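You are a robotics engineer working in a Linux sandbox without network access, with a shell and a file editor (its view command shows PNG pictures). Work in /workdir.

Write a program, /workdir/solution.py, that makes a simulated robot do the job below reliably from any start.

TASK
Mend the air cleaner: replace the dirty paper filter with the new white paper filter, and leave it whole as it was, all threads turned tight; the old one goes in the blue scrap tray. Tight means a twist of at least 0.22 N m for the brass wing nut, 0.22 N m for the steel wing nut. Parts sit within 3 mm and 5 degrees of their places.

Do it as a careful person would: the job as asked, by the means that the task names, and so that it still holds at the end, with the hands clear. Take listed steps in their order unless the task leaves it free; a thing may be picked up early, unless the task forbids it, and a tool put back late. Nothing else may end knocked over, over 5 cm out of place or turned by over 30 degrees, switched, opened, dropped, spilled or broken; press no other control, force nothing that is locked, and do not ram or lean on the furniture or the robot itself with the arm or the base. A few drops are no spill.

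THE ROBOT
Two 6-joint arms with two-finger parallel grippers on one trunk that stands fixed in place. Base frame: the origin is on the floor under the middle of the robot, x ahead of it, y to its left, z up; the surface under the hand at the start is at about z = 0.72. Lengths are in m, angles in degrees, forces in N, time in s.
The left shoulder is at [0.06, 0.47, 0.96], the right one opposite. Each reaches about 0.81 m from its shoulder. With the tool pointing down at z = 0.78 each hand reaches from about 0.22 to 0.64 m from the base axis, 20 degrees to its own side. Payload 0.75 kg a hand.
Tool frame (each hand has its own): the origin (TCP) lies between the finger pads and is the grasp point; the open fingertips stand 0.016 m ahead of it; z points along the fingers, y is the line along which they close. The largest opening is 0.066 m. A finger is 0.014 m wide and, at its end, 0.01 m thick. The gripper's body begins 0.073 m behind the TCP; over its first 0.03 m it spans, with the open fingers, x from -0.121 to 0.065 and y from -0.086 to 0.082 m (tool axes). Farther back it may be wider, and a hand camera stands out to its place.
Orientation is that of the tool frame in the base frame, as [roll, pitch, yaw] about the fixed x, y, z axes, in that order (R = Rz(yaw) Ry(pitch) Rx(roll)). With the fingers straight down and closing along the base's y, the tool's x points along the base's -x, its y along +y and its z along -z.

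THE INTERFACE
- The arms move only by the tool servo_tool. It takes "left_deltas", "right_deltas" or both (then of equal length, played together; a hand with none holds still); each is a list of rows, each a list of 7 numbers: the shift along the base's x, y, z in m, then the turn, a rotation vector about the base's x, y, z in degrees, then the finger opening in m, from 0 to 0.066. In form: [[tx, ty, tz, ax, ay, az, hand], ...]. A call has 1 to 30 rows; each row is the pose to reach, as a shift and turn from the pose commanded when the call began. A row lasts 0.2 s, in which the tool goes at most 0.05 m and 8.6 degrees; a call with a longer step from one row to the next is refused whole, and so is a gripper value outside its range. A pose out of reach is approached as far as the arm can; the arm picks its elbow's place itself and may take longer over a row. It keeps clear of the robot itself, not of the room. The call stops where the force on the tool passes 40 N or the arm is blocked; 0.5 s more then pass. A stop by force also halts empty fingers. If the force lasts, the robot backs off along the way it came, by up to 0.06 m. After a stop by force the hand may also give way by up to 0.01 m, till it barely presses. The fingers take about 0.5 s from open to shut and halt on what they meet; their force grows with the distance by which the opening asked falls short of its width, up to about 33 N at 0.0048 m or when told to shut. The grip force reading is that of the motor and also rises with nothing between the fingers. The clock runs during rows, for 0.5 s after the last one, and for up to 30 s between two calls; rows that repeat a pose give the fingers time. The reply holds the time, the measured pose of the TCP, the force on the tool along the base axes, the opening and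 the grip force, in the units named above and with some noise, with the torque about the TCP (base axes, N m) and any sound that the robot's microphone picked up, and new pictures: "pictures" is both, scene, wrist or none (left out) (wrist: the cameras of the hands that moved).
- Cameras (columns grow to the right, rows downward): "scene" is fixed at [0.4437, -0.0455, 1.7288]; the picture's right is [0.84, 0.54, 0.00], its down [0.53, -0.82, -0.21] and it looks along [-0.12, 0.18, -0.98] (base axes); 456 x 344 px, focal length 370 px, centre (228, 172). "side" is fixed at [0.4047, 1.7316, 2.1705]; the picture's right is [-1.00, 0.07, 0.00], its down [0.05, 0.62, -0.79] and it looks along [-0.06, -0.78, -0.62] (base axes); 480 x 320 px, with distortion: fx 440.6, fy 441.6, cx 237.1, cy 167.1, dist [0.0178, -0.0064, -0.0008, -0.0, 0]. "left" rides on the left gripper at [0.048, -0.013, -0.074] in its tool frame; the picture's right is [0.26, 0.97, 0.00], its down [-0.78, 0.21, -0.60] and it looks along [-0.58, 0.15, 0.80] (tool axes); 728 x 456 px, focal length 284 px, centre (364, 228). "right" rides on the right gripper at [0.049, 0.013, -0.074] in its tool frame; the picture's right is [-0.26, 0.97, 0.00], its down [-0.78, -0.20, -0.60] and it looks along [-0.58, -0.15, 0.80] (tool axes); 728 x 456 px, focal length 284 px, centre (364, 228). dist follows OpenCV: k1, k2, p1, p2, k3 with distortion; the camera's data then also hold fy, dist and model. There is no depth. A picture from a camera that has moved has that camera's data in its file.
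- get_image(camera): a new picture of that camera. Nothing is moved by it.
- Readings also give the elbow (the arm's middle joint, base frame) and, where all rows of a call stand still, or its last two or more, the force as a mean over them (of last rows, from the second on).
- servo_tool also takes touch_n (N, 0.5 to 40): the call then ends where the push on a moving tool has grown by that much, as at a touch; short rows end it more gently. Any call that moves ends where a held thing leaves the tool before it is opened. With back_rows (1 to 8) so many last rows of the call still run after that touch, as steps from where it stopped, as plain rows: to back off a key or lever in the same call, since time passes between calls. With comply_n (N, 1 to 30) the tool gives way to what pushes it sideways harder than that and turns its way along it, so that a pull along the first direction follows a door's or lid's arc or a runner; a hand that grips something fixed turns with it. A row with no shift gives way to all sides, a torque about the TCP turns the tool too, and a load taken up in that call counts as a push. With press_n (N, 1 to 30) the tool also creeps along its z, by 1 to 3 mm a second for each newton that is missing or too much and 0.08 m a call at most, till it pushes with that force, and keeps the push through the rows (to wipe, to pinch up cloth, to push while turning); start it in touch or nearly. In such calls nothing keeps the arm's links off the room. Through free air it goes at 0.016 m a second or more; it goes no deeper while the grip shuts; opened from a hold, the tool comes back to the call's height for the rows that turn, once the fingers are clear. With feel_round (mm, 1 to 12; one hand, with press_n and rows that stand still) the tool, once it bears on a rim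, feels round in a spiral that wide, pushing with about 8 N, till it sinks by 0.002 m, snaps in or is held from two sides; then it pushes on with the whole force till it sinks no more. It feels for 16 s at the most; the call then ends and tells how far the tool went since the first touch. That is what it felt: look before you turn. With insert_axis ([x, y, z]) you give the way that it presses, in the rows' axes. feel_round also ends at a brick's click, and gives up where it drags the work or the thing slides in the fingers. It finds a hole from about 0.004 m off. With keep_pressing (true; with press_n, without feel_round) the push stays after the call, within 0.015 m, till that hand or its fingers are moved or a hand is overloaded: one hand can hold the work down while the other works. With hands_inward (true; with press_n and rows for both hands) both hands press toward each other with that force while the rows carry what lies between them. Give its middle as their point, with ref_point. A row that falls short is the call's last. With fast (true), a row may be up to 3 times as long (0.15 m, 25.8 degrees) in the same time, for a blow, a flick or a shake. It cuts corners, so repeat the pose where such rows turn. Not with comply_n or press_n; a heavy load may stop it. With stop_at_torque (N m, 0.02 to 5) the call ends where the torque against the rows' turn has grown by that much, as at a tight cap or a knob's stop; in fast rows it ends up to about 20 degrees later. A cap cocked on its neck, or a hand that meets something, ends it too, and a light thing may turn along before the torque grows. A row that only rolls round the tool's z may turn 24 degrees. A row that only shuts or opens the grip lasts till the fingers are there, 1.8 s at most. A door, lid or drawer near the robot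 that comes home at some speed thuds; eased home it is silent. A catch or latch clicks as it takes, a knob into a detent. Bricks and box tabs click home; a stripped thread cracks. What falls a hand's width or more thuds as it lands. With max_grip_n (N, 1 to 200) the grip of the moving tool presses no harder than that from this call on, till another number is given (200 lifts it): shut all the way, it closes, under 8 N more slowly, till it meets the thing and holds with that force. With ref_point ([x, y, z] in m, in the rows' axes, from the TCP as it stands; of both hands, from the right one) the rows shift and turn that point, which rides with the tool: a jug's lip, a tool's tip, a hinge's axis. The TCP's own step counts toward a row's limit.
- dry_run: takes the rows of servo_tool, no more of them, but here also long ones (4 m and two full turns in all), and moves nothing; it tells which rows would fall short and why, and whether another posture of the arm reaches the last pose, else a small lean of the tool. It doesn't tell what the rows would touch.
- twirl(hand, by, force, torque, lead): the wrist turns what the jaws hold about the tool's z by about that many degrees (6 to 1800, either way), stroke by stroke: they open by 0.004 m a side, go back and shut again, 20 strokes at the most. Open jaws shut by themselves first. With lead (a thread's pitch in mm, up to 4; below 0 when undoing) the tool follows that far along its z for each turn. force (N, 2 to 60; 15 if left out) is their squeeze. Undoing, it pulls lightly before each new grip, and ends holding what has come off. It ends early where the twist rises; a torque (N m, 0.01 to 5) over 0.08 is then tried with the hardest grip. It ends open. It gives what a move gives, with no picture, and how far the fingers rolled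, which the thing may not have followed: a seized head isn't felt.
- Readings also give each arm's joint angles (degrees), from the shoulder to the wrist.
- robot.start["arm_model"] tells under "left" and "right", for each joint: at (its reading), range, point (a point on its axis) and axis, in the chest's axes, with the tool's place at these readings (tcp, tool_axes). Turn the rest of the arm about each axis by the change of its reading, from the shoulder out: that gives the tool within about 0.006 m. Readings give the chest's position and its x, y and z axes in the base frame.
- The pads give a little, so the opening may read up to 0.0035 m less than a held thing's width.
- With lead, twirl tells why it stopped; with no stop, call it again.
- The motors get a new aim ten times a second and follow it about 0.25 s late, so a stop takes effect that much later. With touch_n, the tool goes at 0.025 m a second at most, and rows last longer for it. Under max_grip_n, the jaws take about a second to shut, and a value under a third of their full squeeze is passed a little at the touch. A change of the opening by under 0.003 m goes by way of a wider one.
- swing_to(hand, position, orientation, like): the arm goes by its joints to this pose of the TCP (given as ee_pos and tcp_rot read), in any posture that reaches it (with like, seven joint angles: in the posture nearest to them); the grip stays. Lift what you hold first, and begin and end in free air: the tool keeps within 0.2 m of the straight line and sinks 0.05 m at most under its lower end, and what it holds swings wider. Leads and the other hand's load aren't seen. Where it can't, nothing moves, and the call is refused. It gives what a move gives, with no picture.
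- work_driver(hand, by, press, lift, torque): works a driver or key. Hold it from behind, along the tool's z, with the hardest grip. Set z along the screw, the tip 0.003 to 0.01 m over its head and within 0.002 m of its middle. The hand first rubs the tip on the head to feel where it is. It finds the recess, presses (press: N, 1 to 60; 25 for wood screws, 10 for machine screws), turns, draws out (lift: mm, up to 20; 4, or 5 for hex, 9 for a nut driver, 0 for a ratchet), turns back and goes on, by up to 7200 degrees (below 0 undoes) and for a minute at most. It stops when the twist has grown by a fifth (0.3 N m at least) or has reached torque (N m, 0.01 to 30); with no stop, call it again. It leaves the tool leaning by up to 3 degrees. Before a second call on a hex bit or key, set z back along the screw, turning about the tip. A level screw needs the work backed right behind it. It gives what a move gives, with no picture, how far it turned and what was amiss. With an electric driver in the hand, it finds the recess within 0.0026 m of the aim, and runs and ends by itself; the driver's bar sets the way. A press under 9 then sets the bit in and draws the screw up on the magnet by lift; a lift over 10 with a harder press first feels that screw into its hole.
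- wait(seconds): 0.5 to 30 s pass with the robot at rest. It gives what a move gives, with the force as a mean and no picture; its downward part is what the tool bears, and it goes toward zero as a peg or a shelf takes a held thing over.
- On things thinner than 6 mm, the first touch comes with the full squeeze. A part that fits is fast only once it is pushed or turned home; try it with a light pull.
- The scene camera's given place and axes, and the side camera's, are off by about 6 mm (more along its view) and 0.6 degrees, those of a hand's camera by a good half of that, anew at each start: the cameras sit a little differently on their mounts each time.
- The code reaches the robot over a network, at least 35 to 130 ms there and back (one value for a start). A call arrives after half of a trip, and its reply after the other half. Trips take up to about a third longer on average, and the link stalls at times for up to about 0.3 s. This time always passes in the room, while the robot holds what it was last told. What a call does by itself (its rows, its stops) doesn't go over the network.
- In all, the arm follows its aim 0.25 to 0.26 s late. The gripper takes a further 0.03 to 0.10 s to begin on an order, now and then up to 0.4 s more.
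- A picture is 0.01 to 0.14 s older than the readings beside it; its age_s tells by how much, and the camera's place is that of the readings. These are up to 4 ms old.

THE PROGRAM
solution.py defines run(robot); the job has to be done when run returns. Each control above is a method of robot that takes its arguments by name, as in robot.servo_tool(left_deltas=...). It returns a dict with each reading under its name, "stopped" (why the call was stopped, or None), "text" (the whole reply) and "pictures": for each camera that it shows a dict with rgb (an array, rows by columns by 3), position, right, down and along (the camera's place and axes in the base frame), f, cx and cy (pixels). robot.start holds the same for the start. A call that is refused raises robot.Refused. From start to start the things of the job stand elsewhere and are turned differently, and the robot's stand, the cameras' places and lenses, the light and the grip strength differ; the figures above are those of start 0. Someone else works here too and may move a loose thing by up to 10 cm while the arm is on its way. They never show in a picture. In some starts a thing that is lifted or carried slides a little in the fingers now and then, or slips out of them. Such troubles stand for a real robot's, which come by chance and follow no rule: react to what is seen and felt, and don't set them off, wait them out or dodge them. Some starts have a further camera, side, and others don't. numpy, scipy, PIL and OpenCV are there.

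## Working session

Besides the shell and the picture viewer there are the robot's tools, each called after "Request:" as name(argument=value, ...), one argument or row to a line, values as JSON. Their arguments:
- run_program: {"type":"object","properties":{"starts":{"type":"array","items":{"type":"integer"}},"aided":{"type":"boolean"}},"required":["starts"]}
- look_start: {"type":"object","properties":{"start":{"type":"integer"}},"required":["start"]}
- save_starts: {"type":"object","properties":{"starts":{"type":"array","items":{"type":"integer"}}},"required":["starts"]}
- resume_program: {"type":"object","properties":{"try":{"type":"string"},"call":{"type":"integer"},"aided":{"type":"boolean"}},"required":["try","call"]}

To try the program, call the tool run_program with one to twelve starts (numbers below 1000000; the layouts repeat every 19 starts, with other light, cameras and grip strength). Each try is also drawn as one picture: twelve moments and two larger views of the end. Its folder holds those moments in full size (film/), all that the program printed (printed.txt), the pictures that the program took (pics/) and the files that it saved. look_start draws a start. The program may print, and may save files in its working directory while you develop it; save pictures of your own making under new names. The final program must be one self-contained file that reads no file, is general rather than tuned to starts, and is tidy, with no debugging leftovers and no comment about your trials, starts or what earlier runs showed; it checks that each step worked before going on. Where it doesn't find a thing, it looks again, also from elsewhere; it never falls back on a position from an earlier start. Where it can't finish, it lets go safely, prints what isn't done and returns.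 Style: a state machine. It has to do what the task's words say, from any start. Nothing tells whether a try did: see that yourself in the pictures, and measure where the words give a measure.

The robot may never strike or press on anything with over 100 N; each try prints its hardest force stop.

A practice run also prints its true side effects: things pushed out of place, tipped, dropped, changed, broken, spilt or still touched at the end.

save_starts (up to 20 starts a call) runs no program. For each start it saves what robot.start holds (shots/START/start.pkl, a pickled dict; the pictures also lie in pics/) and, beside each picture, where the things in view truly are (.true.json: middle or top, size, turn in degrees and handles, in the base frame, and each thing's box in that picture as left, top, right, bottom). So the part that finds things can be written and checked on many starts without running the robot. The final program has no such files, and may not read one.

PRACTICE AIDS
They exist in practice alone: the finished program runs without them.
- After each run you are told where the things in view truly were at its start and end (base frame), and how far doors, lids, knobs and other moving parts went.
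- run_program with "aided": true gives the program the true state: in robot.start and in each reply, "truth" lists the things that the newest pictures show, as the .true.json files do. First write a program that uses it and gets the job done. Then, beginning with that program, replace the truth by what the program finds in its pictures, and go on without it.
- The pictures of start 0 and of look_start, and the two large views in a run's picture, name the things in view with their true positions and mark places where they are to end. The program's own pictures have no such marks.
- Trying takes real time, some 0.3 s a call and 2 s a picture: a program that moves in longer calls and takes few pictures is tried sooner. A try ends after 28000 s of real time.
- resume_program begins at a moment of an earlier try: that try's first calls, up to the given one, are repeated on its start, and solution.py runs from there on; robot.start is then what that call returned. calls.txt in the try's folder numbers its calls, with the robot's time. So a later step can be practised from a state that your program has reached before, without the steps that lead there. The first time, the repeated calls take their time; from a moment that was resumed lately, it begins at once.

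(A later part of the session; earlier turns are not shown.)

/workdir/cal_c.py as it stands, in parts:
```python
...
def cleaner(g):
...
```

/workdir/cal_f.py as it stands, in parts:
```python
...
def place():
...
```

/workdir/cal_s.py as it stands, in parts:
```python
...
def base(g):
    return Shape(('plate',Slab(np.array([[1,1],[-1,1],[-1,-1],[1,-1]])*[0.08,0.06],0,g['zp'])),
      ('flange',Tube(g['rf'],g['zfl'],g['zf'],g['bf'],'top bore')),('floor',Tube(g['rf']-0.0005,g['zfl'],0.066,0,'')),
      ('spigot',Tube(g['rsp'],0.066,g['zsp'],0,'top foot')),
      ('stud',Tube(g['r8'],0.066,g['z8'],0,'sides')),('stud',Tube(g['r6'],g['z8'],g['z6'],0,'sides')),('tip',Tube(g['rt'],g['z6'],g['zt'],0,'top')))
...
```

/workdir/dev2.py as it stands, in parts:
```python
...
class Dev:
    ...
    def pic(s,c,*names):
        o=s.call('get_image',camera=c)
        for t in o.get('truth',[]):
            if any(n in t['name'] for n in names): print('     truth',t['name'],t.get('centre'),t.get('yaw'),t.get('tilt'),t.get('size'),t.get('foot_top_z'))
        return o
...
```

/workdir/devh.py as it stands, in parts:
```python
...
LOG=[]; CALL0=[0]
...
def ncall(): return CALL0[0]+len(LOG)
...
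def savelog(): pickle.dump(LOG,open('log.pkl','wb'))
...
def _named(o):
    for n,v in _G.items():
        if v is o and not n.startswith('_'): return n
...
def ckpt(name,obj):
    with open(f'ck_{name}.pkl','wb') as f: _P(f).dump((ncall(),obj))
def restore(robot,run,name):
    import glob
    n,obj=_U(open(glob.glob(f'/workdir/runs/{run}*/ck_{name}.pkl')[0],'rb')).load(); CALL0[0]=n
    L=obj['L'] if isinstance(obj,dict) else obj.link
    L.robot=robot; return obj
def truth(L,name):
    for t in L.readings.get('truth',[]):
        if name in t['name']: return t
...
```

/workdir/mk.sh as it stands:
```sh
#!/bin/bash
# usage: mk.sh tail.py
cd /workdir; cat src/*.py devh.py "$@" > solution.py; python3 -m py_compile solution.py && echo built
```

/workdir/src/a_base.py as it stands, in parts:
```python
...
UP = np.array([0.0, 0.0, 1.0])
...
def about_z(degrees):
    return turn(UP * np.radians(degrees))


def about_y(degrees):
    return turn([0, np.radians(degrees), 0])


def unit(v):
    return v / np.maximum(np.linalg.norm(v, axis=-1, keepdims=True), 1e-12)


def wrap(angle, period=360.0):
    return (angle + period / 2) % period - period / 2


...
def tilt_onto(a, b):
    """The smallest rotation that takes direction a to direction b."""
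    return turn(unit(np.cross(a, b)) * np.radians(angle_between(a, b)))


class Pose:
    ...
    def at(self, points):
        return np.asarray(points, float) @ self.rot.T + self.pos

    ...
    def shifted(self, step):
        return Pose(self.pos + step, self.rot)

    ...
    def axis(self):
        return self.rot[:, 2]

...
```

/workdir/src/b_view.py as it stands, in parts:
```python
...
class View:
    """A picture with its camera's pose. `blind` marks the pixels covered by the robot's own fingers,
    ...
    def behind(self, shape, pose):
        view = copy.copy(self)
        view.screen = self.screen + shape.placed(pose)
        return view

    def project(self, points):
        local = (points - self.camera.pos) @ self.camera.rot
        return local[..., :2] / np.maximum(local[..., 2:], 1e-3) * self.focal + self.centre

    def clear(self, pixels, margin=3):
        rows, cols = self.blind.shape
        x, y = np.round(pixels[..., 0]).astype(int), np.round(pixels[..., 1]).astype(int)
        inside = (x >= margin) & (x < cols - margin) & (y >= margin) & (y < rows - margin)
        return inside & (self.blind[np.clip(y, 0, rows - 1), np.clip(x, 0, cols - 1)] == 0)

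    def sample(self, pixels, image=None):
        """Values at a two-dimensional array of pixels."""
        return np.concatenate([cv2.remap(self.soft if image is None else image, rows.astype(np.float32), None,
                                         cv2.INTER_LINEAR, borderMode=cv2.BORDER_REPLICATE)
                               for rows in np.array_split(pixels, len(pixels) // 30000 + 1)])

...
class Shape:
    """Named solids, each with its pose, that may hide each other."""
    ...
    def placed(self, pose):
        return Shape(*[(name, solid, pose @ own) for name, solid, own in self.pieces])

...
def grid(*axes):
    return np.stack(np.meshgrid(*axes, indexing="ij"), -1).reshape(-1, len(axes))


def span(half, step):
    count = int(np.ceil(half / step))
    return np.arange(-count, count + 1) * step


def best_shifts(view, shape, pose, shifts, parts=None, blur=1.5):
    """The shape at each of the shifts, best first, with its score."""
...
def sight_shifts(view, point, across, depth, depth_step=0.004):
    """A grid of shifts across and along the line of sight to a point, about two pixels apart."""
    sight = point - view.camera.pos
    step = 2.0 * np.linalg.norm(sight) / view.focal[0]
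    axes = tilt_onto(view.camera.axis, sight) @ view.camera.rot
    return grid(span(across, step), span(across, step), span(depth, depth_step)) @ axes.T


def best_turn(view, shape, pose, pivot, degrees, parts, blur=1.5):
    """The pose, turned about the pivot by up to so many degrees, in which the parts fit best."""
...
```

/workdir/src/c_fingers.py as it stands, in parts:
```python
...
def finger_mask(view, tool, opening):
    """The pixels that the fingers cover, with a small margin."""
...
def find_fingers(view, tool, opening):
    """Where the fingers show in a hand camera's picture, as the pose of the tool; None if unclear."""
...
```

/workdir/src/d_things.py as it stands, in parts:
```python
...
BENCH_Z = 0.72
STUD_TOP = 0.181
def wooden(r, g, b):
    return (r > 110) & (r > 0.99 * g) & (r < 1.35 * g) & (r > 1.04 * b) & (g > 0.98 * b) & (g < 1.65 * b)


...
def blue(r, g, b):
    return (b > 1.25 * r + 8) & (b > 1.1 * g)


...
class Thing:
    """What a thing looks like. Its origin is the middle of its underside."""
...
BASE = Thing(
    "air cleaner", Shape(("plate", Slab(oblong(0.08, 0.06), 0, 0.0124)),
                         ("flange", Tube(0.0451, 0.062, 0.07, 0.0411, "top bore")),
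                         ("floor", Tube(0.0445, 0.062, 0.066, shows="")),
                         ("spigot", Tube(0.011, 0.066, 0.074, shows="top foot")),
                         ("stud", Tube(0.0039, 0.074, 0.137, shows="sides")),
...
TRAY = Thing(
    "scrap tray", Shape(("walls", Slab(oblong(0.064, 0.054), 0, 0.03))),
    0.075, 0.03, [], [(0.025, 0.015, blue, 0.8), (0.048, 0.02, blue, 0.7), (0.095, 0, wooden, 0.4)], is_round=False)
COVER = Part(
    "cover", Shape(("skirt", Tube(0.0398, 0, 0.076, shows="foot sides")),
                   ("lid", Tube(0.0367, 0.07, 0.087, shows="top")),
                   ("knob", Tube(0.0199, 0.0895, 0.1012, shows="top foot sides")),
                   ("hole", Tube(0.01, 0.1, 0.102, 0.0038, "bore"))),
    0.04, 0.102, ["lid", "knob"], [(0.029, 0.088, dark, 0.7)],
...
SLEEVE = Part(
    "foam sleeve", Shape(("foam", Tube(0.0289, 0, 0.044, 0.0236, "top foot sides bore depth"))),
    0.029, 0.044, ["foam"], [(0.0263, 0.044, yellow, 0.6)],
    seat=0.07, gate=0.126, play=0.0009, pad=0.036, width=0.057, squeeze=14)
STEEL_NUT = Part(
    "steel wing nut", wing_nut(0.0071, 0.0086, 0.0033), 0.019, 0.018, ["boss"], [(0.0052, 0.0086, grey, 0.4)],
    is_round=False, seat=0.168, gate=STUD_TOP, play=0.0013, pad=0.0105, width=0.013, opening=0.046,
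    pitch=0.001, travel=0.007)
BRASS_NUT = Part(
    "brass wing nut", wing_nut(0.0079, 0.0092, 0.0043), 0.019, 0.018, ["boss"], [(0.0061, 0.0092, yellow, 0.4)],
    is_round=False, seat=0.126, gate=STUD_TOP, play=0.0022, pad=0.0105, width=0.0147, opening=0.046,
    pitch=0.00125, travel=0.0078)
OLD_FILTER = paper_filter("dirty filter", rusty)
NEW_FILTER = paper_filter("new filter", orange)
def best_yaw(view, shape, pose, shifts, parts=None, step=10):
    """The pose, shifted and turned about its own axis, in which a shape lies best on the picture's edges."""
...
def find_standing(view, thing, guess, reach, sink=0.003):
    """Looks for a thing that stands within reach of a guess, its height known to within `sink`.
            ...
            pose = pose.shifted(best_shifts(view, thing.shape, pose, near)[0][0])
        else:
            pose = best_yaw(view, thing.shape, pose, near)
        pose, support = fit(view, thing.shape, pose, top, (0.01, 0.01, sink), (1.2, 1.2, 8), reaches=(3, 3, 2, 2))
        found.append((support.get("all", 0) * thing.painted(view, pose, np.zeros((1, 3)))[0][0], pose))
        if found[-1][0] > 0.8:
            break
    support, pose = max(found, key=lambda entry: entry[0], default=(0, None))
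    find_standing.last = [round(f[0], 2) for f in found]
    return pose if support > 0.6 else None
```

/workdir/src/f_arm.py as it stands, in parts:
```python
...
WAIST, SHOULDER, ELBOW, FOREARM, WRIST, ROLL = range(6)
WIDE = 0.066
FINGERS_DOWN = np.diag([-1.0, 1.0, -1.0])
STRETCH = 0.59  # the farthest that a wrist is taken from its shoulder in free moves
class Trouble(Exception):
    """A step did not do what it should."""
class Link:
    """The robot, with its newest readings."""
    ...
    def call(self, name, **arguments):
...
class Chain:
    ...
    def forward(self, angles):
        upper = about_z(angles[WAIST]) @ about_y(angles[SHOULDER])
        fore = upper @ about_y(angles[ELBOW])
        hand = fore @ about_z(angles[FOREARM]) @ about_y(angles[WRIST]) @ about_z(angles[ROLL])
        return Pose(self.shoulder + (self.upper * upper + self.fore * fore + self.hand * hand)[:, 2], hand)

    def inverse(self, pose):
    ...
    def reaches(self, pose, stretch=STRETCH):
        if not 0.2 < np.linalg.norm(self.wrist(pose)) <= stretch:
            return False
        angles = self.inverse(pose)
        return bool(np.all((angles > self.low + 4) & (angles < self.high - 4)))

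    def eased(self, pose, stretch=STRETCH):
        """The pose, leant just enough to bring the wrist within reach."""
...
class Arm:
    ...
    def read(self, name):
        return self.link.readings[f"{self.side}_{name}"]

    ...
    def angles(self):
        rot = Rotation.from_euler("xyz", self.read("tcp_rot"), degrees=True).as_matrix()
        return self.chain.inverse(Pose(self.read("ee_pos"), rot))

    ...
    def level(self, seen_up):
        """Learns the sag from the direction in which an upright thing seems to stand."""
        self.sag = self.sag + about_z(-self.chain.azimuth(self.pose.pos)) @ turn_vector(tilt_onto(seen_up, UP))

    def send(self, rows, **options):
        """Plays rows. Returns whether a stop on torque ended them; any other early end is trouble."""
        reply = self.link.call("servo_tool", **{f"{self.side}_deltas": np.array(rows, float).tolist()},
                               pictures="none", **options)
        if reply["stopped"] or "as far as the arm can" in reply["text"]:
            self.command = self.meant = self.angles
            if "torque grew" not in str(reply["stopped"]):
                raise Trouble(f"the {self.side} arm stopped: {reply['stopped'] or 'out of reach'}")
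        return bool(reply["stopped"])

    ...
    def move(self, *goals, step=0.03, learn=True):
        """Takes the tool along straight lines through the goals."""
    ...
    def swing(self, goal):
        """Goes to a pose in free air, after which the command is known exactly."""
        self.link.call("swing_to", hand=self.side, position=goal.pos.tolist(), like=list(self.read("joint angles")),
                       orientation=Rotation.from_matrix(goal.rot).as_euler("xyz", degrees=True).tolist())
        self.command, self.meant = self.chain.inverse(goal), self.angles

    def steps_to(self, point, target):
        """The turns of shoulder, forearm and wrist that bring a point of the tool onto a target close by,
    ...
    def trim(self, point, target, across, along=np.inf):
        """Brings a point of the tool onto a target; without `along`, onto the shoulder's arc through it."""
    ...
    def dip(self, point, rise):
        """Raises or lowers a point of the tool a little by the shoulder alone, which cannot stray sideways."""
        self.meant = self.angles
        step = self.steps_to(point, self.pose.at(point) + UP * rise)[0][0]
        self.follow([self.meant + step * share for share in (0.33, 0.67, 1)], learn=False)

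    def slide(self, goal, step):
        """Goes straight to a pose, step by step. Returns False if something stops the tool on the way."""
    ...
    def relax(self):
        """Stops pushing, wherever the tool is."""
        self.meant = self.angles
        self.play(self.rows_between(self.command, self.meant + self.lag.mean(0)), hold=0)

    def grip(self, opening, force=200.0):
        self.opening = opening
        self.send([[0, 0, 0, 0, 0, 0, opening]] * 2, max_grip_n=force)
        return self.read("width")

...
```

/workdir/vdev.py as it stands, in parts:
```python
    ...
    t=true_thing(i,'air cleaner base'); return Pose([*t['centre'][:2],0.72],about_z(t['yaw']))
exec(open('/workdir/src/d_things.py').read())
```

View /workdir/tmp/a.png

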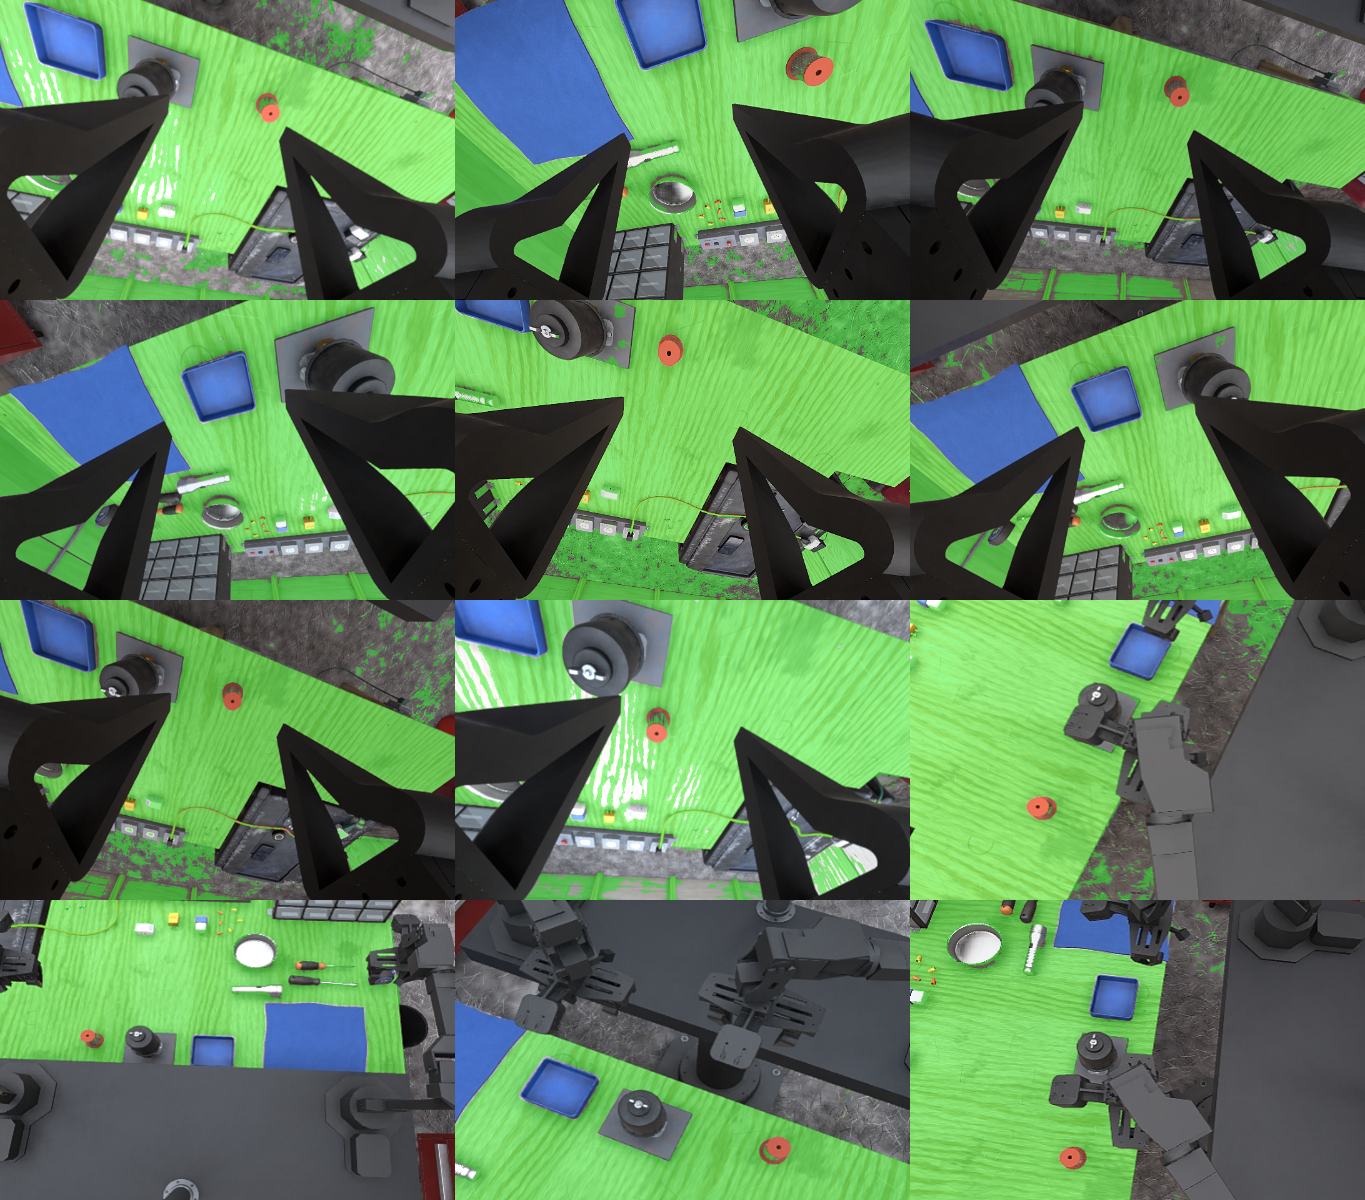

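```bash
cd /workdir && python3 - <<'EOF'
s=open('src/d_things.py').read()
s=s.replace("    find_standing.last = [round(f[0], 2) for f in found]\n","")
s=s.replace('''0.019, 0.018, ["boss"], [(0.0052, 0.0086, grey, 0.4)],
    is_round=False,''','''0.019, 0.018, ["boss"],
    [(0.0052, 0.0086, grey, 0.4), (0.026, 0, wooden, 0.2)], is_round=False,
   ''')
s=s.replace('''0.019, 0.018, ["boss"], [(0.0061, 0.0092, yellow, 0.4)],
    is_round=False,''','''0.019, 0.018, ["boss"],
    [(0.0061, 0.0092, yellow, 0.4), (0.026, 0, wooden, 0.2)], is_round=False,
   ''')
s=s.replace('''opening=0.046,
    pitch=0.001,''','''opening=0.046, pitch=0.001,''').replace('''opening=0.046,
    pitch=0.00125,''','''opening=0.046, pitch=0.00125,''')
s+='''

def locate(view, shape, guess, pivot, across, tilt, parts=None, rings=None):
    """Finds a shape that is at most `across` m and `tilt` degrees from a guess. Given rings round the pivot, it
    finds those first and then swings the rest into place. Returns the pose and its parts' support."""
    near = sight_shifts(view, guess.at(pivot), across, min(across, 0.03), max(0.002, across / 6))
    pose = guess.shifted(best_shifts(view, shape, guess, near, rings or parts)[0][0])
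    if rings:
        pose, _ = fit(view, shape, pose, pivot, 0.01, 0.01, (4, 3), rings)
        pose = best_turn(view, shape, pose, pivot, tilt, parts)
    return fit(view, shape, pose, pivot, across / 2, tilt / 2, (4, 3, 2, 2), parts, prior=guess)
'''
open('src/d_things.py','w').write(s)
EOF
cat > src/g_eye.py <<'EOF'


PAD = np.array([0, 0, 0.008])  # where the finger pads bear, in the tool's frame


def grasp_pose(point, heading, lean, spin=0.0):
    """The tool with its pads at a point. Its camera looks toward the heading, and a positive lean brings
    the camera over the point."""
    rot = about_z(heading) @ about_y(lean) @ about_z(spin) @ FINGERS_DOWN
    return Pose(point - rot @ PAD, rot)


class Hand(Arm):
    """An arm with its camera, whose place on the hand is measured from where the fingers show,
    and with the part that it holds."""

    def __init__(self, link, side):
        super().__init__(link, side)
        self.outward = 1 if side == "left" else -1
        self.mount = self.pose.inverse() @ View(link.robot.start["pictures"][side]).camera
        self.calibrated = self.levelled = self.resting = False
        self.part = self.hold = None

    def look(self):
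        view = View(self.link.call("get_image", camera=self.side)["pictures"][self.side])
        view.camera = self.pose @ self.mount
        if not self.calibrated and self.part is None:
            fingers = find_fingers(view, self.pose, self.read("width"))
            if fingers is not None:
                self.mount, self.calibrated = fingers.inverse() @ view.camera, True
                view.camera = self.pose @ self.mount
        view.blind = finger_mask(view, self.pose, self.read("width"))
        return view

    @property
    def held(self):
        return self.pose @ self.hold

    @property
    def has_part(self):
        return self.part is not None and -0.004 < self.read("width") - self.part.width < 0.005

    def carrying(self, point, rot):
        """The tool's pose, turned nearly as given, in which the held part stands upright on a point."""
        rot = tilt_onto(rot @ self.hold.axis, UP) @ rot
        return Pose(point - rot @ self.hold.pos, rot)

    def see_hold(self, view):
        """Measures how the part lies in the fingers."""
        part, guess = self.part, self.held
        pivot = UP * part.pad
        if not part.is_round:
            guess = best_yaw(view, part.shape, guess, sight_shifts(view, guess.at(pivot), 0.002, 0.002, 0.002))
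        pose, support = locate(view, part.shape, guess, pivot, 0.006, 3 if part.is_round else 1.5)
        if not self.has_part or support.get("all", 0) < 0.45:
            raise Trouble(f"the {part.name} is not in the fingers as it should be")
        self.hold = self.pose.inverse() @ pose

    def go(self, goal):
        """Goes to a pose by way of a height at which the hand and its load clear everything."""
        here = self.pose
        self.resting = False
        if np.linalg.norm((goal.pos - here.pos)[:2]) < 0.025:
            return self.move(goal)
        height = BENCH_Z + STUD_TOP + 0.025 + (np.linalg.norm(self.hold.pos) if self.part else 0.03)
        corners = [self.chain.eased(pose.shifted(UP * (height - pose.pos[2])))
                   for pose in (here, goal) if pose.pos[2] < height - 0.005]
        return self.move(*corners, goal)

    def rest(self):
        if not self.resting:
            if self.pose.pos[2] < 1.0:
                self.move(self.chain.eased(self.pose.shifted(UP * (1.02 - self.pose.pos[2]))))
            self.swing(Pose([0.28, 0.55 * self.outward, 1.05], FINGERS_DOWN))
            self.resting = True
EOF
cat > src/h_world.py <<'EOF'


# ---------------------------------------------------------------- the cleaner and the bench

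TAKING_ORDER = (STEEL_NUT, COVER, SLEEVE, BRASS_NUT, OLD_FILTER)
FITTING_ORDER = (NEW_FILTER, BRASS_NUT, SLEEVE, COVER, STEEL_NUT)


class Cleaner:
    """Where the cleaner stands, and the poses of the parts on it in its own frame."""

    def __init__(self):
        self.pose = None
        self.parts = {part: Pose(UP * part.seat) for part in reversed(TAKING_ORDER)}

    @property
    def showing(self):
        return [part for part in self.parts if COVER not in self.parts or part in (COVER, STEEL_NUT)]

    def shape(self, parts):
        return sum((part.shape.placed(self.parts[part]) for part in parts), Shape())

    @property
    def thing(self):
        """The cleaner as it looks now."""
        top = next((part for part in (COVER, OLD_FILTER, NEW_FILTER) if part in self.parts), None)
        if top is None:
            return BASE
        paints = [(radius, z + top.seat, *rest) for radius, z, *rest in top.paints] + BASE.paints[1:]
        return Thing(BASE.name, BASE.shape + self.shape(self.showing), BASE.radius, top.seat + top.height,
                     top.rings, paints, is_round=False)

    def place_of(self, part):
        return self.pose @ self.parts[part]

    def find(self, view, across, tilt):
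        """The cleaner's pose in a hand camera's picture, or None."""
        thing = self.thing
        firm, top = set(thing.shape.names) - {"wings", "foam"}, UP * thing.height
        for rings in (None, thing.rings) if tilt < 3 else (thing.rings,):
            pose, support = locate(view, thing.shape, self.pose, top, across, max(tilt, 3 * bool(rings)), firm, rings)
            if support.get("all", 0) > 0.6:
                return fit(view.behind(self.shape(self.showing), pose), BASE.shape, pose, top, 0.0006, 0.3, (2, 2))[0]
        return None

    def inspect(self, hand, across=0.015):
        """Measures the cleaner, its parts and the held part in a new picture. Returns the picture if it shows
        the cleaner."""
        view = hand.look()
        if hand.part:
            hand.see_hold(view.behind(self.thing.shape, self.pose))
            view = view.behind(hand.part.shape, hand.held)
        pose = self.find(view, across, 1.5) if hand.levelled else self.find(view, 0.055, 7)
        if pose is None:
            return None
        for part in self.showing:
            self.see_part(view.behind(BASE.shape + self.shape(set(self.showing) - {part}), pose), pose, part)
        seen = hand.pose.inverse() @ pose
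        hand.level(pose.axis)
        self.pose, hand.levelled, view.camera = hand.pose @ seen, True, hand.pose @ hand.mount
        return view

    def see_part(self, view, base, part):
        guess, pivot = base @ self.parts[part], UP * part.pad
        if not part.is_round:
            guess = best_yaw(view, part.shape, guess, span(0.003, 0.001)[:, None] * base.axis, step=6)
        spread = (0.0015, 0.0015, 0.002) if part is SLEEVE else (0.0005, 0.0005, 0.002)
        pose, support = fit(view, part.shape, guess, pivot, spread, (0.3, 0.3, 5), (4, 3, 2, 2))
        if support.get("all", 0) > 0.45:
            self.parts[part] = base.inverse() @ pose


def hand_outline(opening):
    """Points on the low parts of a hand, in the tool's frame."""
    finger = [(x * side, (opening / 2 + out) * flank, z)
              for x, out, z in ((0.007, 0, 0.016), (0.007, 0.01, 0.016), (0.015, 0.02, -0.02), (0.025, 0.037, -0.032),
                                (0.025, 0.06, -0.05)) for side in (-1, 1) for flank in (-1, 1)]
    return np.vstack([finger, grid(np.linspace(-0.121, 0.065, 9), np.linspace(-0.086, 0.086, 9), [-0.063])])


class Bench:
    """A map of the bench: where it is bare, how high the rest may be, and which parts stand on it."""

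    CELL = 0.005
    XS, YS = np.arange(0.1, 0.85, CELL), np.arange(-0.8, 0.8, CELL)

    def __init__(self):
        self.cells = grid(self.XS, self.YS, [BENCH_Z]).reshape(len(self.XS), len(self.YS), 3)
        self.bare = self.blue = np.zeros(self.cells.shape[:2], bool)
        self.heights = self.room = None
        self.standing = {}

    def draw(self, views, cleaner):
        """Makes the map from pictures."""
        self.bare = self.blue = np.zeros_like(self.bare)
        for view in views:
            pixels = view.project(self.cells)
            r, g, b = np.moveaxis(view.sample(pixels), -1, 0)
            seen = view.clear(pixels) & (unit(view.camera.pos - self.cells)[..., 2] > 0.55)
            wood = seen & wooden(r, g, b)
            if wood.any():
                self.bare = self.bare | wood & (g > 0.68 * np.percentile(g[wood], 70))
            self.blue = self.blue | seen & blue(r, g, b)
        self.bare = cv2.medianBlur(self.bare.astype(np.uint8), 3) > 0
        taken = (np.cumsum(self.bare, axis=0) > 0) & ~self.bare
        for part, pose in self.standing.items():
            taken &= self.distance_to(pose.pos) > part.radius + 0.03
        bulky = cv2.morphologyEx((taken & ~self.blue & (self.distance_to(cleaner.pos) > 0.16)).astype(np.uint8),
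                                 cv2.MORPH_OPEN, np.ones((17, 17), np.uint8))
        heights = np.where(bulky, 0.25, np.where(self.blue, 0.038, np.where(taken, 0.055, -0.005)))
        self.heights = cv2.dilate(heights.astype(np.float32), cv2.getStructuringElement(cv2.MORPH_ELLIPSE, (5, 5)))
        self.room = cv2.distanceTransform(self.bare.astype(np.uint8), cv2.DIST_L2, 5) * self.CELL

    def distance_to(self, point):
        return np.linalg.norm(self.cells[..., :2] - point[:2], axis=-1)

    def admits(self, hand, tool, part, cleaner=None):
        """Whether a hand, open for a part, is clear of the robot's deck and the things on the bench in a pose."""
        points = tool.at(hand_outline(part.opening))
        wrist = hand.chain.wrist(tool) + hand.chain.shoulder
        if np.any((points[:, 0] < 0.15) & (points[:, 2] < 0.915)) or (wrist[0] < 0.275 and wrist[2] < 0.98):
            return False
        rows, cols = np.round((points[:, :2] - [self.XS[0], self.YS[0]]) / self.CELL).astype(int).T
        floor = self.heights[rows.clip(0, len(self.XS) - 1), cols.clip(0, len(self.YS) - 1)]
        posts = [(pose, other) for other, pose in self.standing.items() if other is not part]
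        for pose, thing in posts + ([(cleaner, BASE)] if cleaner else []):
            near = np.linalg.norm(points[:, :2] - pose.pos[:2], axis=1) < thing.radius + 0.02
            floor = np.maximum(floor, np.where(near, thing.height + 0.008, -1))
        return bool(np.all(points[:, 2] > BENCH_Z + floor))

    def spots(self, part, cleaner, kept_free):
        """Bare places for a part, best first: near the cleaner, with room round them, and out of the way of
        the points that are kept free."""
        room = self.room.copy()
        for other, pose in self.standing.items():
            if other is not part:
                room = np.minimum(room, self.distance_to(pose.pos) - other.radius - 0.02)
        for point in kept_free[kept_free[:, 2] < BENCH_Z + part.height + 0.01]:
            room = np.minimum(room, self.distance_to(point))
        spare = (room - part.radius)[::3, ::3]
        cost = self.distance_to(cleaner.pos)[::3, ::3] - 4 * np.minimum(spare, 0.05)
        good = spare > 0.014
        return self.cells[::3, ::3][good][np.argsort(cost[good])]
EOF
cat > src/i_plan.py <<'EOF'


# ---------------------------------------------------------------- choosing a hand and its postures

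@dataclass
class Plan:
    """How one hand takes a part between the cleaner and a spot on the bench."""
    hand: Hand
    lean: float
    heading: float  # at the cleaner
    spot: np.ndarray = None
    spot_heading: float = 0.0


def cleaner_postures(hands, part, cleaner, bench):
    """The ways in which a hand can hold a part from its seat to above the stud, best first."""
    if part.pitch:
        postures, stretch = [(-lean, 0) for lean in (0, 2, 4, 6, 8, 10)], 0.595
    else:
        postures = [(lean, 180 + twist) for lean in (20, 28, 35, 40) for twist in (-25, 25, -45, 45, -65, 65)]
        postures, stretch = postures + [(0, twist) for twist in (0, -30, 30, -60, 60, -90, 90)], STRETCH
    for lean, twist in postures:
        for hand in sorted(hands, key=lambda hand: np.linalg.norm(cleaner.pos - hand.chain.shoulder)):
            heading = hand.chain.azimuth(cleaner.pos) + twist
            low, high = (grasp_pose(cleaner.pos + UP * (z + part.pad), heading, lean)
                         for z in (part.seat, STUD_TOP + (0.004 if part.pitch else 0.012)))
            if all(hand.chain.reaches(pose, stretch) for pose in (low, high)) and \
                    (part.pitch or bench.admits(hand, low, part)):
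                yield Plan(hand, lean, heading)


def bench_heading(plan, part, spot, cleaner, bench, yaw=None):
    """A heading in which the plan's hand can hold a part on a spot, along its wings if their yaw is given."""
    hand, azimuth = plan.hand, plan.hand.chain.azimuth(spot)
    usual = plan.heading - hand.chain.azimuth(cleaner.pos) + azimuth
    headings = usual + span(165, 15) if yaw is None else np.array([yaw, yaw + 180])
    for heading in sorted(headings, key=lambda heading: abs(wrap(heading - usual))):
        low = grasp_pose(spot + UP * part.pad, heading, plan.lean)
        if all(hand.chain.reaches(low.shifted(UP * z), 0.58) for z in (-0.01, 0.06)) and \
                abs(hand.chain.inverse(low)[ROLL]) < 160 and bench.admits(hand, low, part, cleaner):
            return heading
    return None


def make_plan(hands, part, spots, cleaner, bench, yaw=None):
    tried = set()
    for plan in cleaner_postures(hands, part, cleaner, bench):
        if (plan.hand, plan.lean) in tried:
            continue
        tried.add((plan.hand, plan.lean))
        near = np.linalg.norm((spots - plan.hand.chain.shoulder)[:, :2], axis=1) < 0.58 + abs(plan.lean) / 300
        for spot in spots[near][:120]:
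            heading = bench_heading(plan, part, spot, cleaner, bench, yaw)
            if heading is not None:
                plan.spot, plan.spot_heading = spot, heading
                return plan
    raise Trouble(f"no hand can take the {part.name} between the cleaner and the bench")
EOF
cat > src/j_job.py <<'EOF'


# ---------------------------------------------------------------- the job

TIGHT_TWIST = 0.45  # N m beyond the wrist's own friction


class State(Enum):
    SURVEY = auto()
    CHOOSE = auto()
    UNSCREW = auto()
    GRASP = auto()
    LIFT_OFF = auto()
    SET_DOWN = auto()
    PICK_UP = auto()
    PUT_ON = auto()
    TIGHTEN = auto()
    CHECK = auto()
    RECOVER = auto()
    LEAVE = auto()
    END = auto()


class Job:
    """The state machine. Each state is a method that returns the next state or raises Trouble."""

    def __init__(self, robot):
        self.link = Link(robot)
        self.hands = [Hand(self.link, side) for side in ("left", "right")]
        self.cleaner, self.bench = Cleaner(), Bench()
        self.tray = self.part = self.plan = None
        self.finished = set()  # the parts that are where they are to end
        self.troubles = Counter()
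        self.state = State.SURVEY

    @property
    def hand(self):
        return self.plan.hand

    def step(self):
        try:
            self.state = getattr(self, self.state.name.lower())()
        except Trouble as trouble:
            print(f"{self.state.name}: {trouble}")
            self.troubles[self.part] += 1
            self.state = State.LEAVE if self.state is State.RECOVER or self.troubles[self.part] > 0 else State.RECOVER

    # ------------------------------------------------------------ looking round and choosing

    def survey(self):
        """Finds the cleaner, the tray and the new filter, and maps the bench."""
        for hand in self.hands:
            hand.rest()
        scene = View(self.link.call("get_image", camera="scene")["pictures"]["scene"])
        middle = Pose([0.45, 0, BENCH_Z])
        rough = find_standing(scene, self.cleaner.thing, middle, 0.42)
        if rough is None:
            raise Trouble("the cleaner is not to be seen")
        self.cleaner.pose, views = Pose(rough.pos, about_z(rough.yaw)), []
        for hand in reversed(self.hands):
            self.use(hand)
            for ahead, aside in ((-0.03, 0.14), (0.06, 0.3)):
                hand.go(hand.chain.eased(grasp_pose(rough.pos + [ahead, aside * hand.outward, 0.3], 0, 0)))
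                views.append(self.inspect(hand) if ahead < 0 else hand.look())
        scene.camera = scene.camera.shifted((self.cleaner.pose.pos - rough.pos) * [1, 1, 0])
        views = [scene] + views
        self.tray = self.seek(views, TRAY, middle, 0.42)
        self.bench.standing[NEW_FILTER] = self.seek(views, NEW_FILTER, middle, 0.42)
        self.bench.draw(views, self.cleaner.pose)
        return State.CHOOSE

    @staticmethod
    def seek(views, thing, guess, reach):
        for view in views:
            pose = find_standing(view, thing, guess, reach, 0.006)
            if pose is not None:
                return pose
        raise Trouble(f"the {thing.name} is not to be seen")

    def choose(self):
        """Picks the next part, the hand for it and its way."""
        on = self.cleaner.parts
        if OLD_FILTER in on:
            self.part = next(part for part in TAKING_ORDER if part in on)
            self.plan = self.plan_for(self.part)
            return State.UNSCREW if self.part.pitch else State.GRASP
        self.part = next((part for part in FITTING_ORDER if part not in self.finished), None)
        if self.part is None:
            return State.LEAVE
        self.plan = self.plan_for(self.part)
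        return State.PICK_UP

    def plan_for(self, part):
        yaw = None
        if part is OLD_FILTER:
            spots = self.tray.at(grid([0, -0.012, 0.012], [0, -0.012, 0.012], [0.004]))
        elif part in self.bench.standing:
            spots = self.bench.standing[part].pos[None] * [1, 1, 0] + UP * BENCH_Z
            yaw = None if part.is_round else self.bench.standing[part].yaw
        else:
            spots = self.bench.spots(part, self.cleaner.pose, self.kept_free())
        return make_plan(self.hands, part, spots, self.cleaner.pose, self.bench, yaw)

    def kept_free(self):
        """Points that the hands will need for the two filters while the other parts stand on the bench."""
        points = np.zeros((0, 3))
        for part in (OLD_FILTER, NEW_FILTER):
            if part not in self.finished:
                plan = self.plan_for(part)
                tool = grasp_pose(plan.spot + UP * part.pad, plan.spot_heading, plan.lean)
                points = np.vstack([points, tool.at(hand_outline(WIDE))])
        return points

    def use(self, hand):
        for other in self.hands:
            if other is not hand:
                other.rest()

    def inspect(self, hand):
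        """Looks at the cleaner, and farther round its place if it isn't there."""
        view = self.cleaner.inspect(hand)
        if view is None:
            found = find_standing(hand.look(), self.cleaner.thing, self.cleaner.pose, 0.13, 0.008)
            if found is not None:
                self.cleaner.pose = found
                view = self.cleaner.inspect(hand)
        if view is None:
            raise Trouble("the cleaner is not where it was")
        return view

    def see_on_cleaner(self):
        self.inspect(self.hand)
        return self.cleaner.place_of(self.part)

    def see_on_bench(self):
        view, known = self.hand.look(), self.bench.standing[self.part]
        for reach in (0.025, 0.13):
            pose = find_standing(view, self.part, Pose(known.pos), reach, 0.006)
            if pose is not None:
                self.bench.standing[self.part] = pose
                return pose
        raise Trouble(f"the {self.part.name} is not where it was")

    # ------------------------------------------------------------ taking hold

    def take_hold(self, pose, see, heading):
        """Closes in on a part, looking again on the way down, and grips it."""
        hand, part = self.hand, self.part
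        self.use(hand)
        hand.opening = part.opening
        above = part.height - part.pad + 0.014 if part.is_round else 0.012
        heights = [max(0.07, BENCH_Z + STUD_TOP + 0.03 - pose.pos[2] - part.pad) if part in self.cleaner.parts
                   else 0.09, above + 0.02, above]
        for height in heights + [above] * 3:
            goal = self.grasp_at(pose, heading)
            hand.go(hand.chain.eased(goal.shifted(UP * height), 0.595))
            before, pose = pose, see()
            if height == above and np.linalg.norm(pose.pos - before.pos) < 0.004:
                break
        else:
            raise Trouble(f"the {part.name} is seen at a new place each time")
        point = pose.at(UP * part.pad)
        hand.trim(PAD, point + UP * (hand.pose.at(PAD) - point)[2], 0.001)
        hand.slide(Pose(point - hand.pose.rot @ PAD, hand.pose.rot), 0.008)
        if (hand.pose.at(PAD) - point)[2] > 0.005:
            raise Trouble(f"the fingers do not get down beside the {part.name}")
        hand.trim(PAD, point, 0.0006, 0.002 if part.is_round else 0.0011)
        hand.relax()
        hand.grip(0, part.squeeze)
        hand.part, hand.hold = part, hand.pose.inverse() @ pose
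        hand.hold.pos[1] = 0
        if not hand.has_part:
            hand.part = None
            raise Trouble(f"the fingers did not close on the {part.name} as they should")
        hand.relax()

    def grasp_at(self, pose, heading):
        spin = 0 if self.part.is_round else wrap(pose.yaw - heading, 180)
        return grasp_pose(pose.at(UP * self.part.pad), heading, self.plan.lean, spin)

    def grasp(self):
        """Grips the uppermost part on the cleaner."""
        self.take_hold(self.cleaner.place_of(self.part), self.see_on_cleaner, self.plan.heading)
        return State.LIFT_OFF

    def pick_up(self):
        hand, part = self.hand, self.part
        self.take_hold(self.bench.standing[part], self.see_on_bench, self.plan.spot_heading)
        del self.bench.standing[part]
        hand.move(hand.pose.shifted(UP * 0.03), step=0.01)
        hand.see_hold(hand.look())
        return State.PUT_ON

    def let_go(self):
        hand = self.hand
        hand.relax()
        hand.grip(self.part.opening)
        pose, hand.part = hand.held, None
        hand.move(hand.pose.shifted(UP * 0.035), step=0.008)
        return pose

    # ------------------------------------------------------------ nuts

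    def regrip(self, roll, height):
        """Takes the nut anew half a turn further back, with the hand kept on its axis and at its height."""
        hand = self.hand
        middle = hand.chain.forward(hand.command - hand.lag.mean(0)).pos
        shift = 0.3 * (hand.pose.pos - middle) * [1, 1, 0] + UP * np.clip(0.7 * (height - hand.pose.pos[2]),
                                                                       -0.0015, 0.0015)
        over = roll * 1.04
        rows = [(over * share, 0, self.part.opening) for share in np.linspace(0, 1, 10)]
        hand.spin(rows + [(roll, 1, self.part.opening)] * 2 + [(roll, 1, 0)], shift, max_grip_n=self.part.squeeze)
        if not hand.has_part:
            raise Trouble(f"the fingers missed the {self.part.name}")

    def turn_to(self, roll, pace, **options):
        """Turns the held nut till the last joint is at an angle. Returns whether a stop on torque ended that."""
        change = roll - self.hand.command[ROLL]
        shares = np.linspace(0, 1, int(abs(change) / pace) + 2)[1:]
        return self.hand.spin([(change * share, 0, 0) for share in shares], **options)

    def unscrew(self):
        """Turns a nut off its thread."""
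        hand, nut = self.hand, self.part
        self.take_hold(self.cleaner.place_of(nut), self.see_on_cleaner, self.plan.heading)
        top = hand.pose.pos[2] + nut.seat + nut.travel - self.cleaner.parts.pop(nut).pos[2]
        height = hand.pose.pos[2]
        self.turn_to(-90, 10)
        for _ in range(int(2 * nut.travel / nut.pitch) + 2):
            height = min(height + nut.pitch / 2, top)
            self.regrip(180, height)
            self.turn_to(-90, 22)
        self.regrip(180, top)
        self.turn_to(0, 22)
        hand.hold = hand.pose.inverse() @ self.cleaner.pose @ Pose(UP * (nut.seat + nut.travel))
        hand.hold.pos[:2] = 0
        return State.LIFT_OFF

    def tighten(self):
        """Runs the held nut down its thread and turns it tight."""
        hand, nut = self.hand, self.part
        seat = hand.pose.pos[2] + self.cleaner.pose.pos[2] + nut.seat - hand.held.pos[2]
        height = hand.pose.pos[2]
        friction = []
        for _ in range(int(2 * nut.travel / nut.pitch) + 8):
            stopped = self.turn_to(90, 9, stop_at_torque=0.1)
            idle = float(np.clip(np.median(friction or [0.1]), 0.03, 0.2))
            if (stopped or hand.twist > idle + 0.12) and self.creep(idle):
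                break
            friction.append(hand.twist)
            if hand.command[ROLL] > 70:
                height = max(height - nut.pitch / 2, seat)
                self.regrip(-180, height)
        else:
            raise Trouble(f"the {nut.name} does not come tight")
        self.cleaner.parts[nut] = Pose(UP * nut.seat)
        self.let_go()
        return State.CHECK

    def creep(self, idle):
        """Turns on in small steps till the twist is high enough. Returns False if the nut still runs freely."""
        hand, free = self.hand, 0
        while free < 4 and hand.command[ROLL] < 165:
            missing = idle + TIGHT_TWIST - hand.twist
            if missing < 0:
                return True
            free = free + 1 if hand.twist < idle + 0.05 else 0
            hand.spin([(min(0.5 + 4 * missing, 2.2), 0, 0)] * 2)
        return False

    # ------------------------------------------------------------ along the stud

    def on_axis(self, height, offset=(0, 0)):
        """The point for the held part's origin at a height on the cleaner."""
        filter_on = self.part is SLEEVE and (self.cleaner.parts.get(OLD_FILTER) or self.cleaner.parts.get(NEW_FILTER))
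        middle = filter_on.pos[:2] if filter_on else np.zeros(2)
        return self.cleaner.pose.at([*(middle + offset), height])

    @property
    def height(self):
        """How high the held part's origin is on the cleaner."""
        return self.hand.held.pos[2] - self.cleaner.pose.pos[2]

    def slide_to(self, height, step=0.007):
        return self.hand.slide(self.hand.carrying(self.on_axis(height), self.hand.pose.rot), step)

    def pass_gate(self, gate, mouth, way):
        """Takes the held part up (way 1) or down (-1) through the place where it fits closely."""
        hand, part = self.hand, self.part
        ring = [1.3 * part.play * np.array([np.cos(angle), np.sin(angle)]) for angle in np.radians(range(0, 720, 120))
                + np.repeat([0, np.pi / 3], 3)]
        for offset in [np.zeros(2)] * 3 + ring:
            hand.move(hand.carrying(self.on_axis(gate - way * 0.0045, offset), hand.pose.rot), step=0.005)
            self.cleaner.inspect(hand, 0.006)
            point = hand.hold.at(UP * mouth)
            hand.trim(point, self.on_axis(gate + mouth, offset), min(0.0005, 0.35 * part.play))
            hand.dip(point, gate + way * 0.008 - self.height)
            if way * (self.height - gate) > 0.003:
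                return
        raise Trouble(f"the {part.name} does not pass along the stud")

    def lift_off(self):
        """Lifts the held part off the stud."""
        hand, part = self.hand, self.part
        self.cleaner.parts.pop(part, None)
        self.cleaner.inspect(hand, 0.006)
        if part is SLEEVE:
            self.pass_gate(0.080, part.height, 1)
        if not self.slide_to(STUD_TOP + 0.012):
            raise Trouble(f"the {part.name} does not come off")
        hand.see_hold(hand.look())
        return State.SET_DOWN

    def put_on(self):
        """Takes the held part down the stud to its seat, or a nut to the start of its thread."""
        hand, part, plan = self.hand, self.part, self.plan
        rot = grasp_pose(np.zeros(3), plan.heading, plan.lean).rot
        if part.is_round:
            aside = unit(rot[:, 1] * [1, 1, 0]) * 0.11
            aside *= np.sign(aside @ (hand.chain.shoulder - self.cleaner.pose.pos))
            hand.go(hand.chain.eased(hand.carrying(self.on_axis(STUD_TOP + 0.025) + aside, rot)))
            self.inspect(hand)
        hand.go(hand.chain.eased(hand.carrying(self.on_axis(STUD_TOP + 0.025), rot), 0.595))
        if part.is_round:
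            self.cleaner.inspect(hand, 0.008)
        else:
            self.inspect(hand)
        hand.move(hand.carrying(self.on_axis(STUD_TOP + 0.01), rot), step=0.01)
        for height in [h for h in (0.155, 0.125, part.gate + 0.008) if part.gate + 0.007 < h < STUD_TOP]:
            if not self.slide_to(height):
                raise Trouble(f"the {part.name} meets something over the cleaner")
            self.cleaner.inspect(hand, 0.008)
        self.pass_gate(part.gate, part.mouth, -1)
        rest = part.seat + part.travel
        if self.height < rest + 0.012 or self.slide_to(rest + 0.01):
            self.slide_to(rest - 0.007, 0.004)
        if self.height > rest + (0.0045 if part.pitch else 0.003):
            raise Trouble(f"the {part.name} does not go down to its seat")
        if part.pitch:
            hand.relax()
            return State.TIGHTEN
        self.cleaner.parts[part] = Pose(UP * part.seat)
        self.let_go()
        return State.CHECK

    def check(self):
        """Sees that the part just fitted sits where it belongs."""
        self.inspect(self.hand)
        pose = self.cleaner.parts[self.part]
        if np.linalg.norm(pose.pos[:2]) > 0.0026 or abs(pose.pos[2] - self.part.seat) > 0.002:
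            raise Trouble(f"the {self.part.name} is not on its seat")
        self.finished.add(self.part)
        return State.CHOOSE

    # ------------------------------------------------------------ on the bench

    def set_down(self):
        """Stands the held part on its spot, the dirty filter in the tray."""
        hand, part, plan = self.hand, self.part, self.plan
        rot = grasp_pose(np.zeros(3), plan.spot_heading, plan.lean).rot
        hand.go(hand.carrying(plan.spot + UP * 0.055, rot))
        hand.see_hold(hand.look())
        hand.move(hand.carrying(plan.spot + UP * 0.015, rot), step=0.015)
        if hand.slide(hand.carrying(plan.spot - UP * 0.02, rot), 0.004):
            raise Trouble(f"nothing bears the {part.name}")
        self.bench.standing[part] = self.let_go()
        self.see_on_bench()
        if part is OLD_FILTER:
            self.finished.add(part)
        return State.CHOOSE

    # ------------------------------------------------------------ trouble and the end

    def recover(self):
        return State.LEAVE

    def leave(self):
        missing = [part.name for part in (OLD_FILTER, *FITTING_ORDER) if part not in self.finished]
        if not missing:
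            for hand in self.hands:
                hand.rest()
        print("not done: " + ", ".join(missing) if missing else "the air cleaner is mended")
        return State.END


def run(robot):
    job = Job(robot)
    while job.state is not State.END:
        job.step()
EOF
cat > t/dev.py <<'EOF'
# ---- tracing
_T0=time.time(); _JOB=[None]
def _mm(v): return np.round(np.asarray(v)*1000,1)
TN={'steel wing nut':'steel','brass wing nut':'brass','cover':'cover','foam sleeve':'foam','dirty filter':'dirty','new filter':'white'}
def tline(L,names=None):
    b=truth(L,'cleaner base'); out=[]
    for k,n in TN.items():
        t=truth(L,n)
        if t and (names is None or k in names):
            c=np.array(t['centre']); rel=b is not None and np.linalg.norm(c[:2]-b['centre'][:2])<0.03
            out.append(f"{n}{'@' if rel else ' '}{np.round((c[:2]-(b['centre'][:2] if rel else 0))*1000).astype(int)} z{round((t['foot_top_z'][0]-0.72)*1000)} t{t.get('tilt')}"+(f" y{t.get('yaw')}" if 'nut' in k else ''))
    if b and 'truth' in L.readings: out.append(f"base {b['centre'][:2]} y{b['yaw']}")
    return ' | '.join(out)
def _wrap(cls,name,after):
    f=getattr(cls,name)
    def g(self,*a,**k):
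        n=ncall(); t=time.process_time()
        try: r=f(self,*a,**k)
        except Trouble:
            after(self,'TROUBLE',n,a,k); raise
        after(self,r,n,a,k); return r
    setattr(cls,name,g)
_fit=fit; _SUP=[]
def fit(*a,**k):
    r=_fit(*a,**k); _SUP.append(round(r[1].get('all',0),2)); return r
def _sups():
    s=list(_SUP); _SUP.clear(); return s
_look=Hand.look; _VIEWS=[]
def _look2(self):
    v=_look(self); self._n=ncall(); return v
Hand.look=_look2
def _rec(h,items): 
    _VIEWS.append((h._n,h.side,h.pose.pos,h.pose.rot,h.mount.pos,h.mount.rot,h.read('width'),items)); pickle.dump(_VIEWS,open('views.pkl','wb'))
def _it(t,P): return (_named(t),P.pos,P.rot)
def _insp(c,r,n,a,k):
    h=a[0]
    print(f" {ncall()} inspect {'ok' if isinstance(r,View) else r} site {_mm(c.pose.pos)} y{c.pose.yaw:.1f} sag {np.degrees(h.sag).round(1)}",' '.join(f"{p.name[:5]}{_mm(c.parts[p].pos)}" for p in c.showing),
      (f"HELD {_mm((c.pose.inverse()@h.held).pos)} tilt {_mm(c.pose.rot.T@h.held.axis*0.0573)[:2]} hold {_mm(h.hold.pos)}" if h.part else ''),_sups())
    if 'truth' in h.link.readings: print('        T',tline(h.link))
    _rec(h,[_it(BASE,c.pose)]+[_it(p,c.place_of(p)) for p in c.showing]+([_it(h.part,h.held)] if h.part else []))
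_wrap(Cleaner,'inspect',_insp)
def _sob(j,r,n,a,k):
    print(f" {ncall()} bench {r if r=='TROUBLE' else (_mm(r.pos),round(r.yaw))}",_sups(),'T',tline(j.link,[j.part.name])); _rec(j.hand,[_it(j.part,j.bench.standing[j.part])])
_wrap(Job,'see_on_bench',_sob)
def _sh(h,r,n,a,k):
    if r=='TROUBLE' or not a[0].screen.pieces:
        print(f" {ncall()} hold {r or ''} {_mm(h.hold.pos)} ax {np.degrees(h.hold.axis[:2]).round(1)} w {h.read('width')}",_sups(),'T',tline(h.link,[h.part.name])); _rec(h,[_it(h.part,h.held)])
_wrap(Hand,'see_hold',_sh)
_wrap(Arm,'trim',lambda s,r,n,a,k: print(f" {ncall()} trim {ncall()-n} rounds left {_mm(s.steps_to(a[0],a[1])[1])}"))
_wrap(Arm,'slide',lambda s,r,n,a,k: print(f" {ncall()} slide {r} off {_mm(s.pose.pos-a[0].pos)} F {s.read('contact_force')}"+(f" h {_JOB[0].height*1000:.1f}" if s.part else '')))
_wrap(Arm,'dip',lambda s,r,n,a,k: print(f" {ncall()} dip F {s.read('contact_force')} h {_JOB[0].height*1000:.1f} at {_mm((_JOB[0].cleaner.pose.inverse()@s.pose).at(a[0]))}"))
_wrap(Arm,'grip',lambda s,r,n,a,k: print(f" {ncall()} grip {a} w {s.read('width')} f {s.read('gripper_force')}"))
_wrap(Job,'turn_to',lambda j,r,n,a,k: print(f" {ncall()} turn {r} roll {j.hand.angles[5]:.1f} tw {j.hand.twist:.2f} w {j.hand.read('width')} at {_mm(j.hand.pose.pos-j.cleaner.pose.pos)} F {j.hand.read('contact_force')}"))
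def _cr(j,r,n,a,k): print(f" {ncall()} creep {r} idle {a[0]:.2f}",[(round(-o[j.hand.side+'_joint angles'][6]*j.hand.outward,1),o[j.hand.side+'_moment'][2]) for _,_,o in LOG[n-CALL0[0]:] if o])
_wrap(Job,'creep',_cr)
_step=Job.step
def _step2(self):
    _JOB[0]=self; tag=f"{ncall()}_{self.state.name}"
    print(f"== {ncall()} {self.state.name} {self.part.name if self.part else ''} sim {self.link.readings['time_s']:.0f} real {time.time()-_T0:.0f}",flush=True)
    if self.state not in (State.LEAVE,): ckpt(tag,self)
    was=self.state; _step(self)
    if was is State.CHOOSE and self.plan: p=self.plan; print('   plan',p.hand.side,'lean',p.lean,'heading',round(wrap(p.heading)),'spot',p.spot,round(wrap(p.spot_heading)))
    savelog()
Job.step=_step2
def resume(robot,run,name,stop=None):
    job=restore(robot,run,name)
    while job.state is not State.END and not (stop and stop(job)): job.step()
EOF
cat > t/t12.py <<'EOF'
def run(robot):
    job=Job(robot)
    job.step()
    if job.state is State.CHOOSE: job.step()
    savelog()
EOF
./mk.sh t/dev.py t/t12.py
```

```text
built
```

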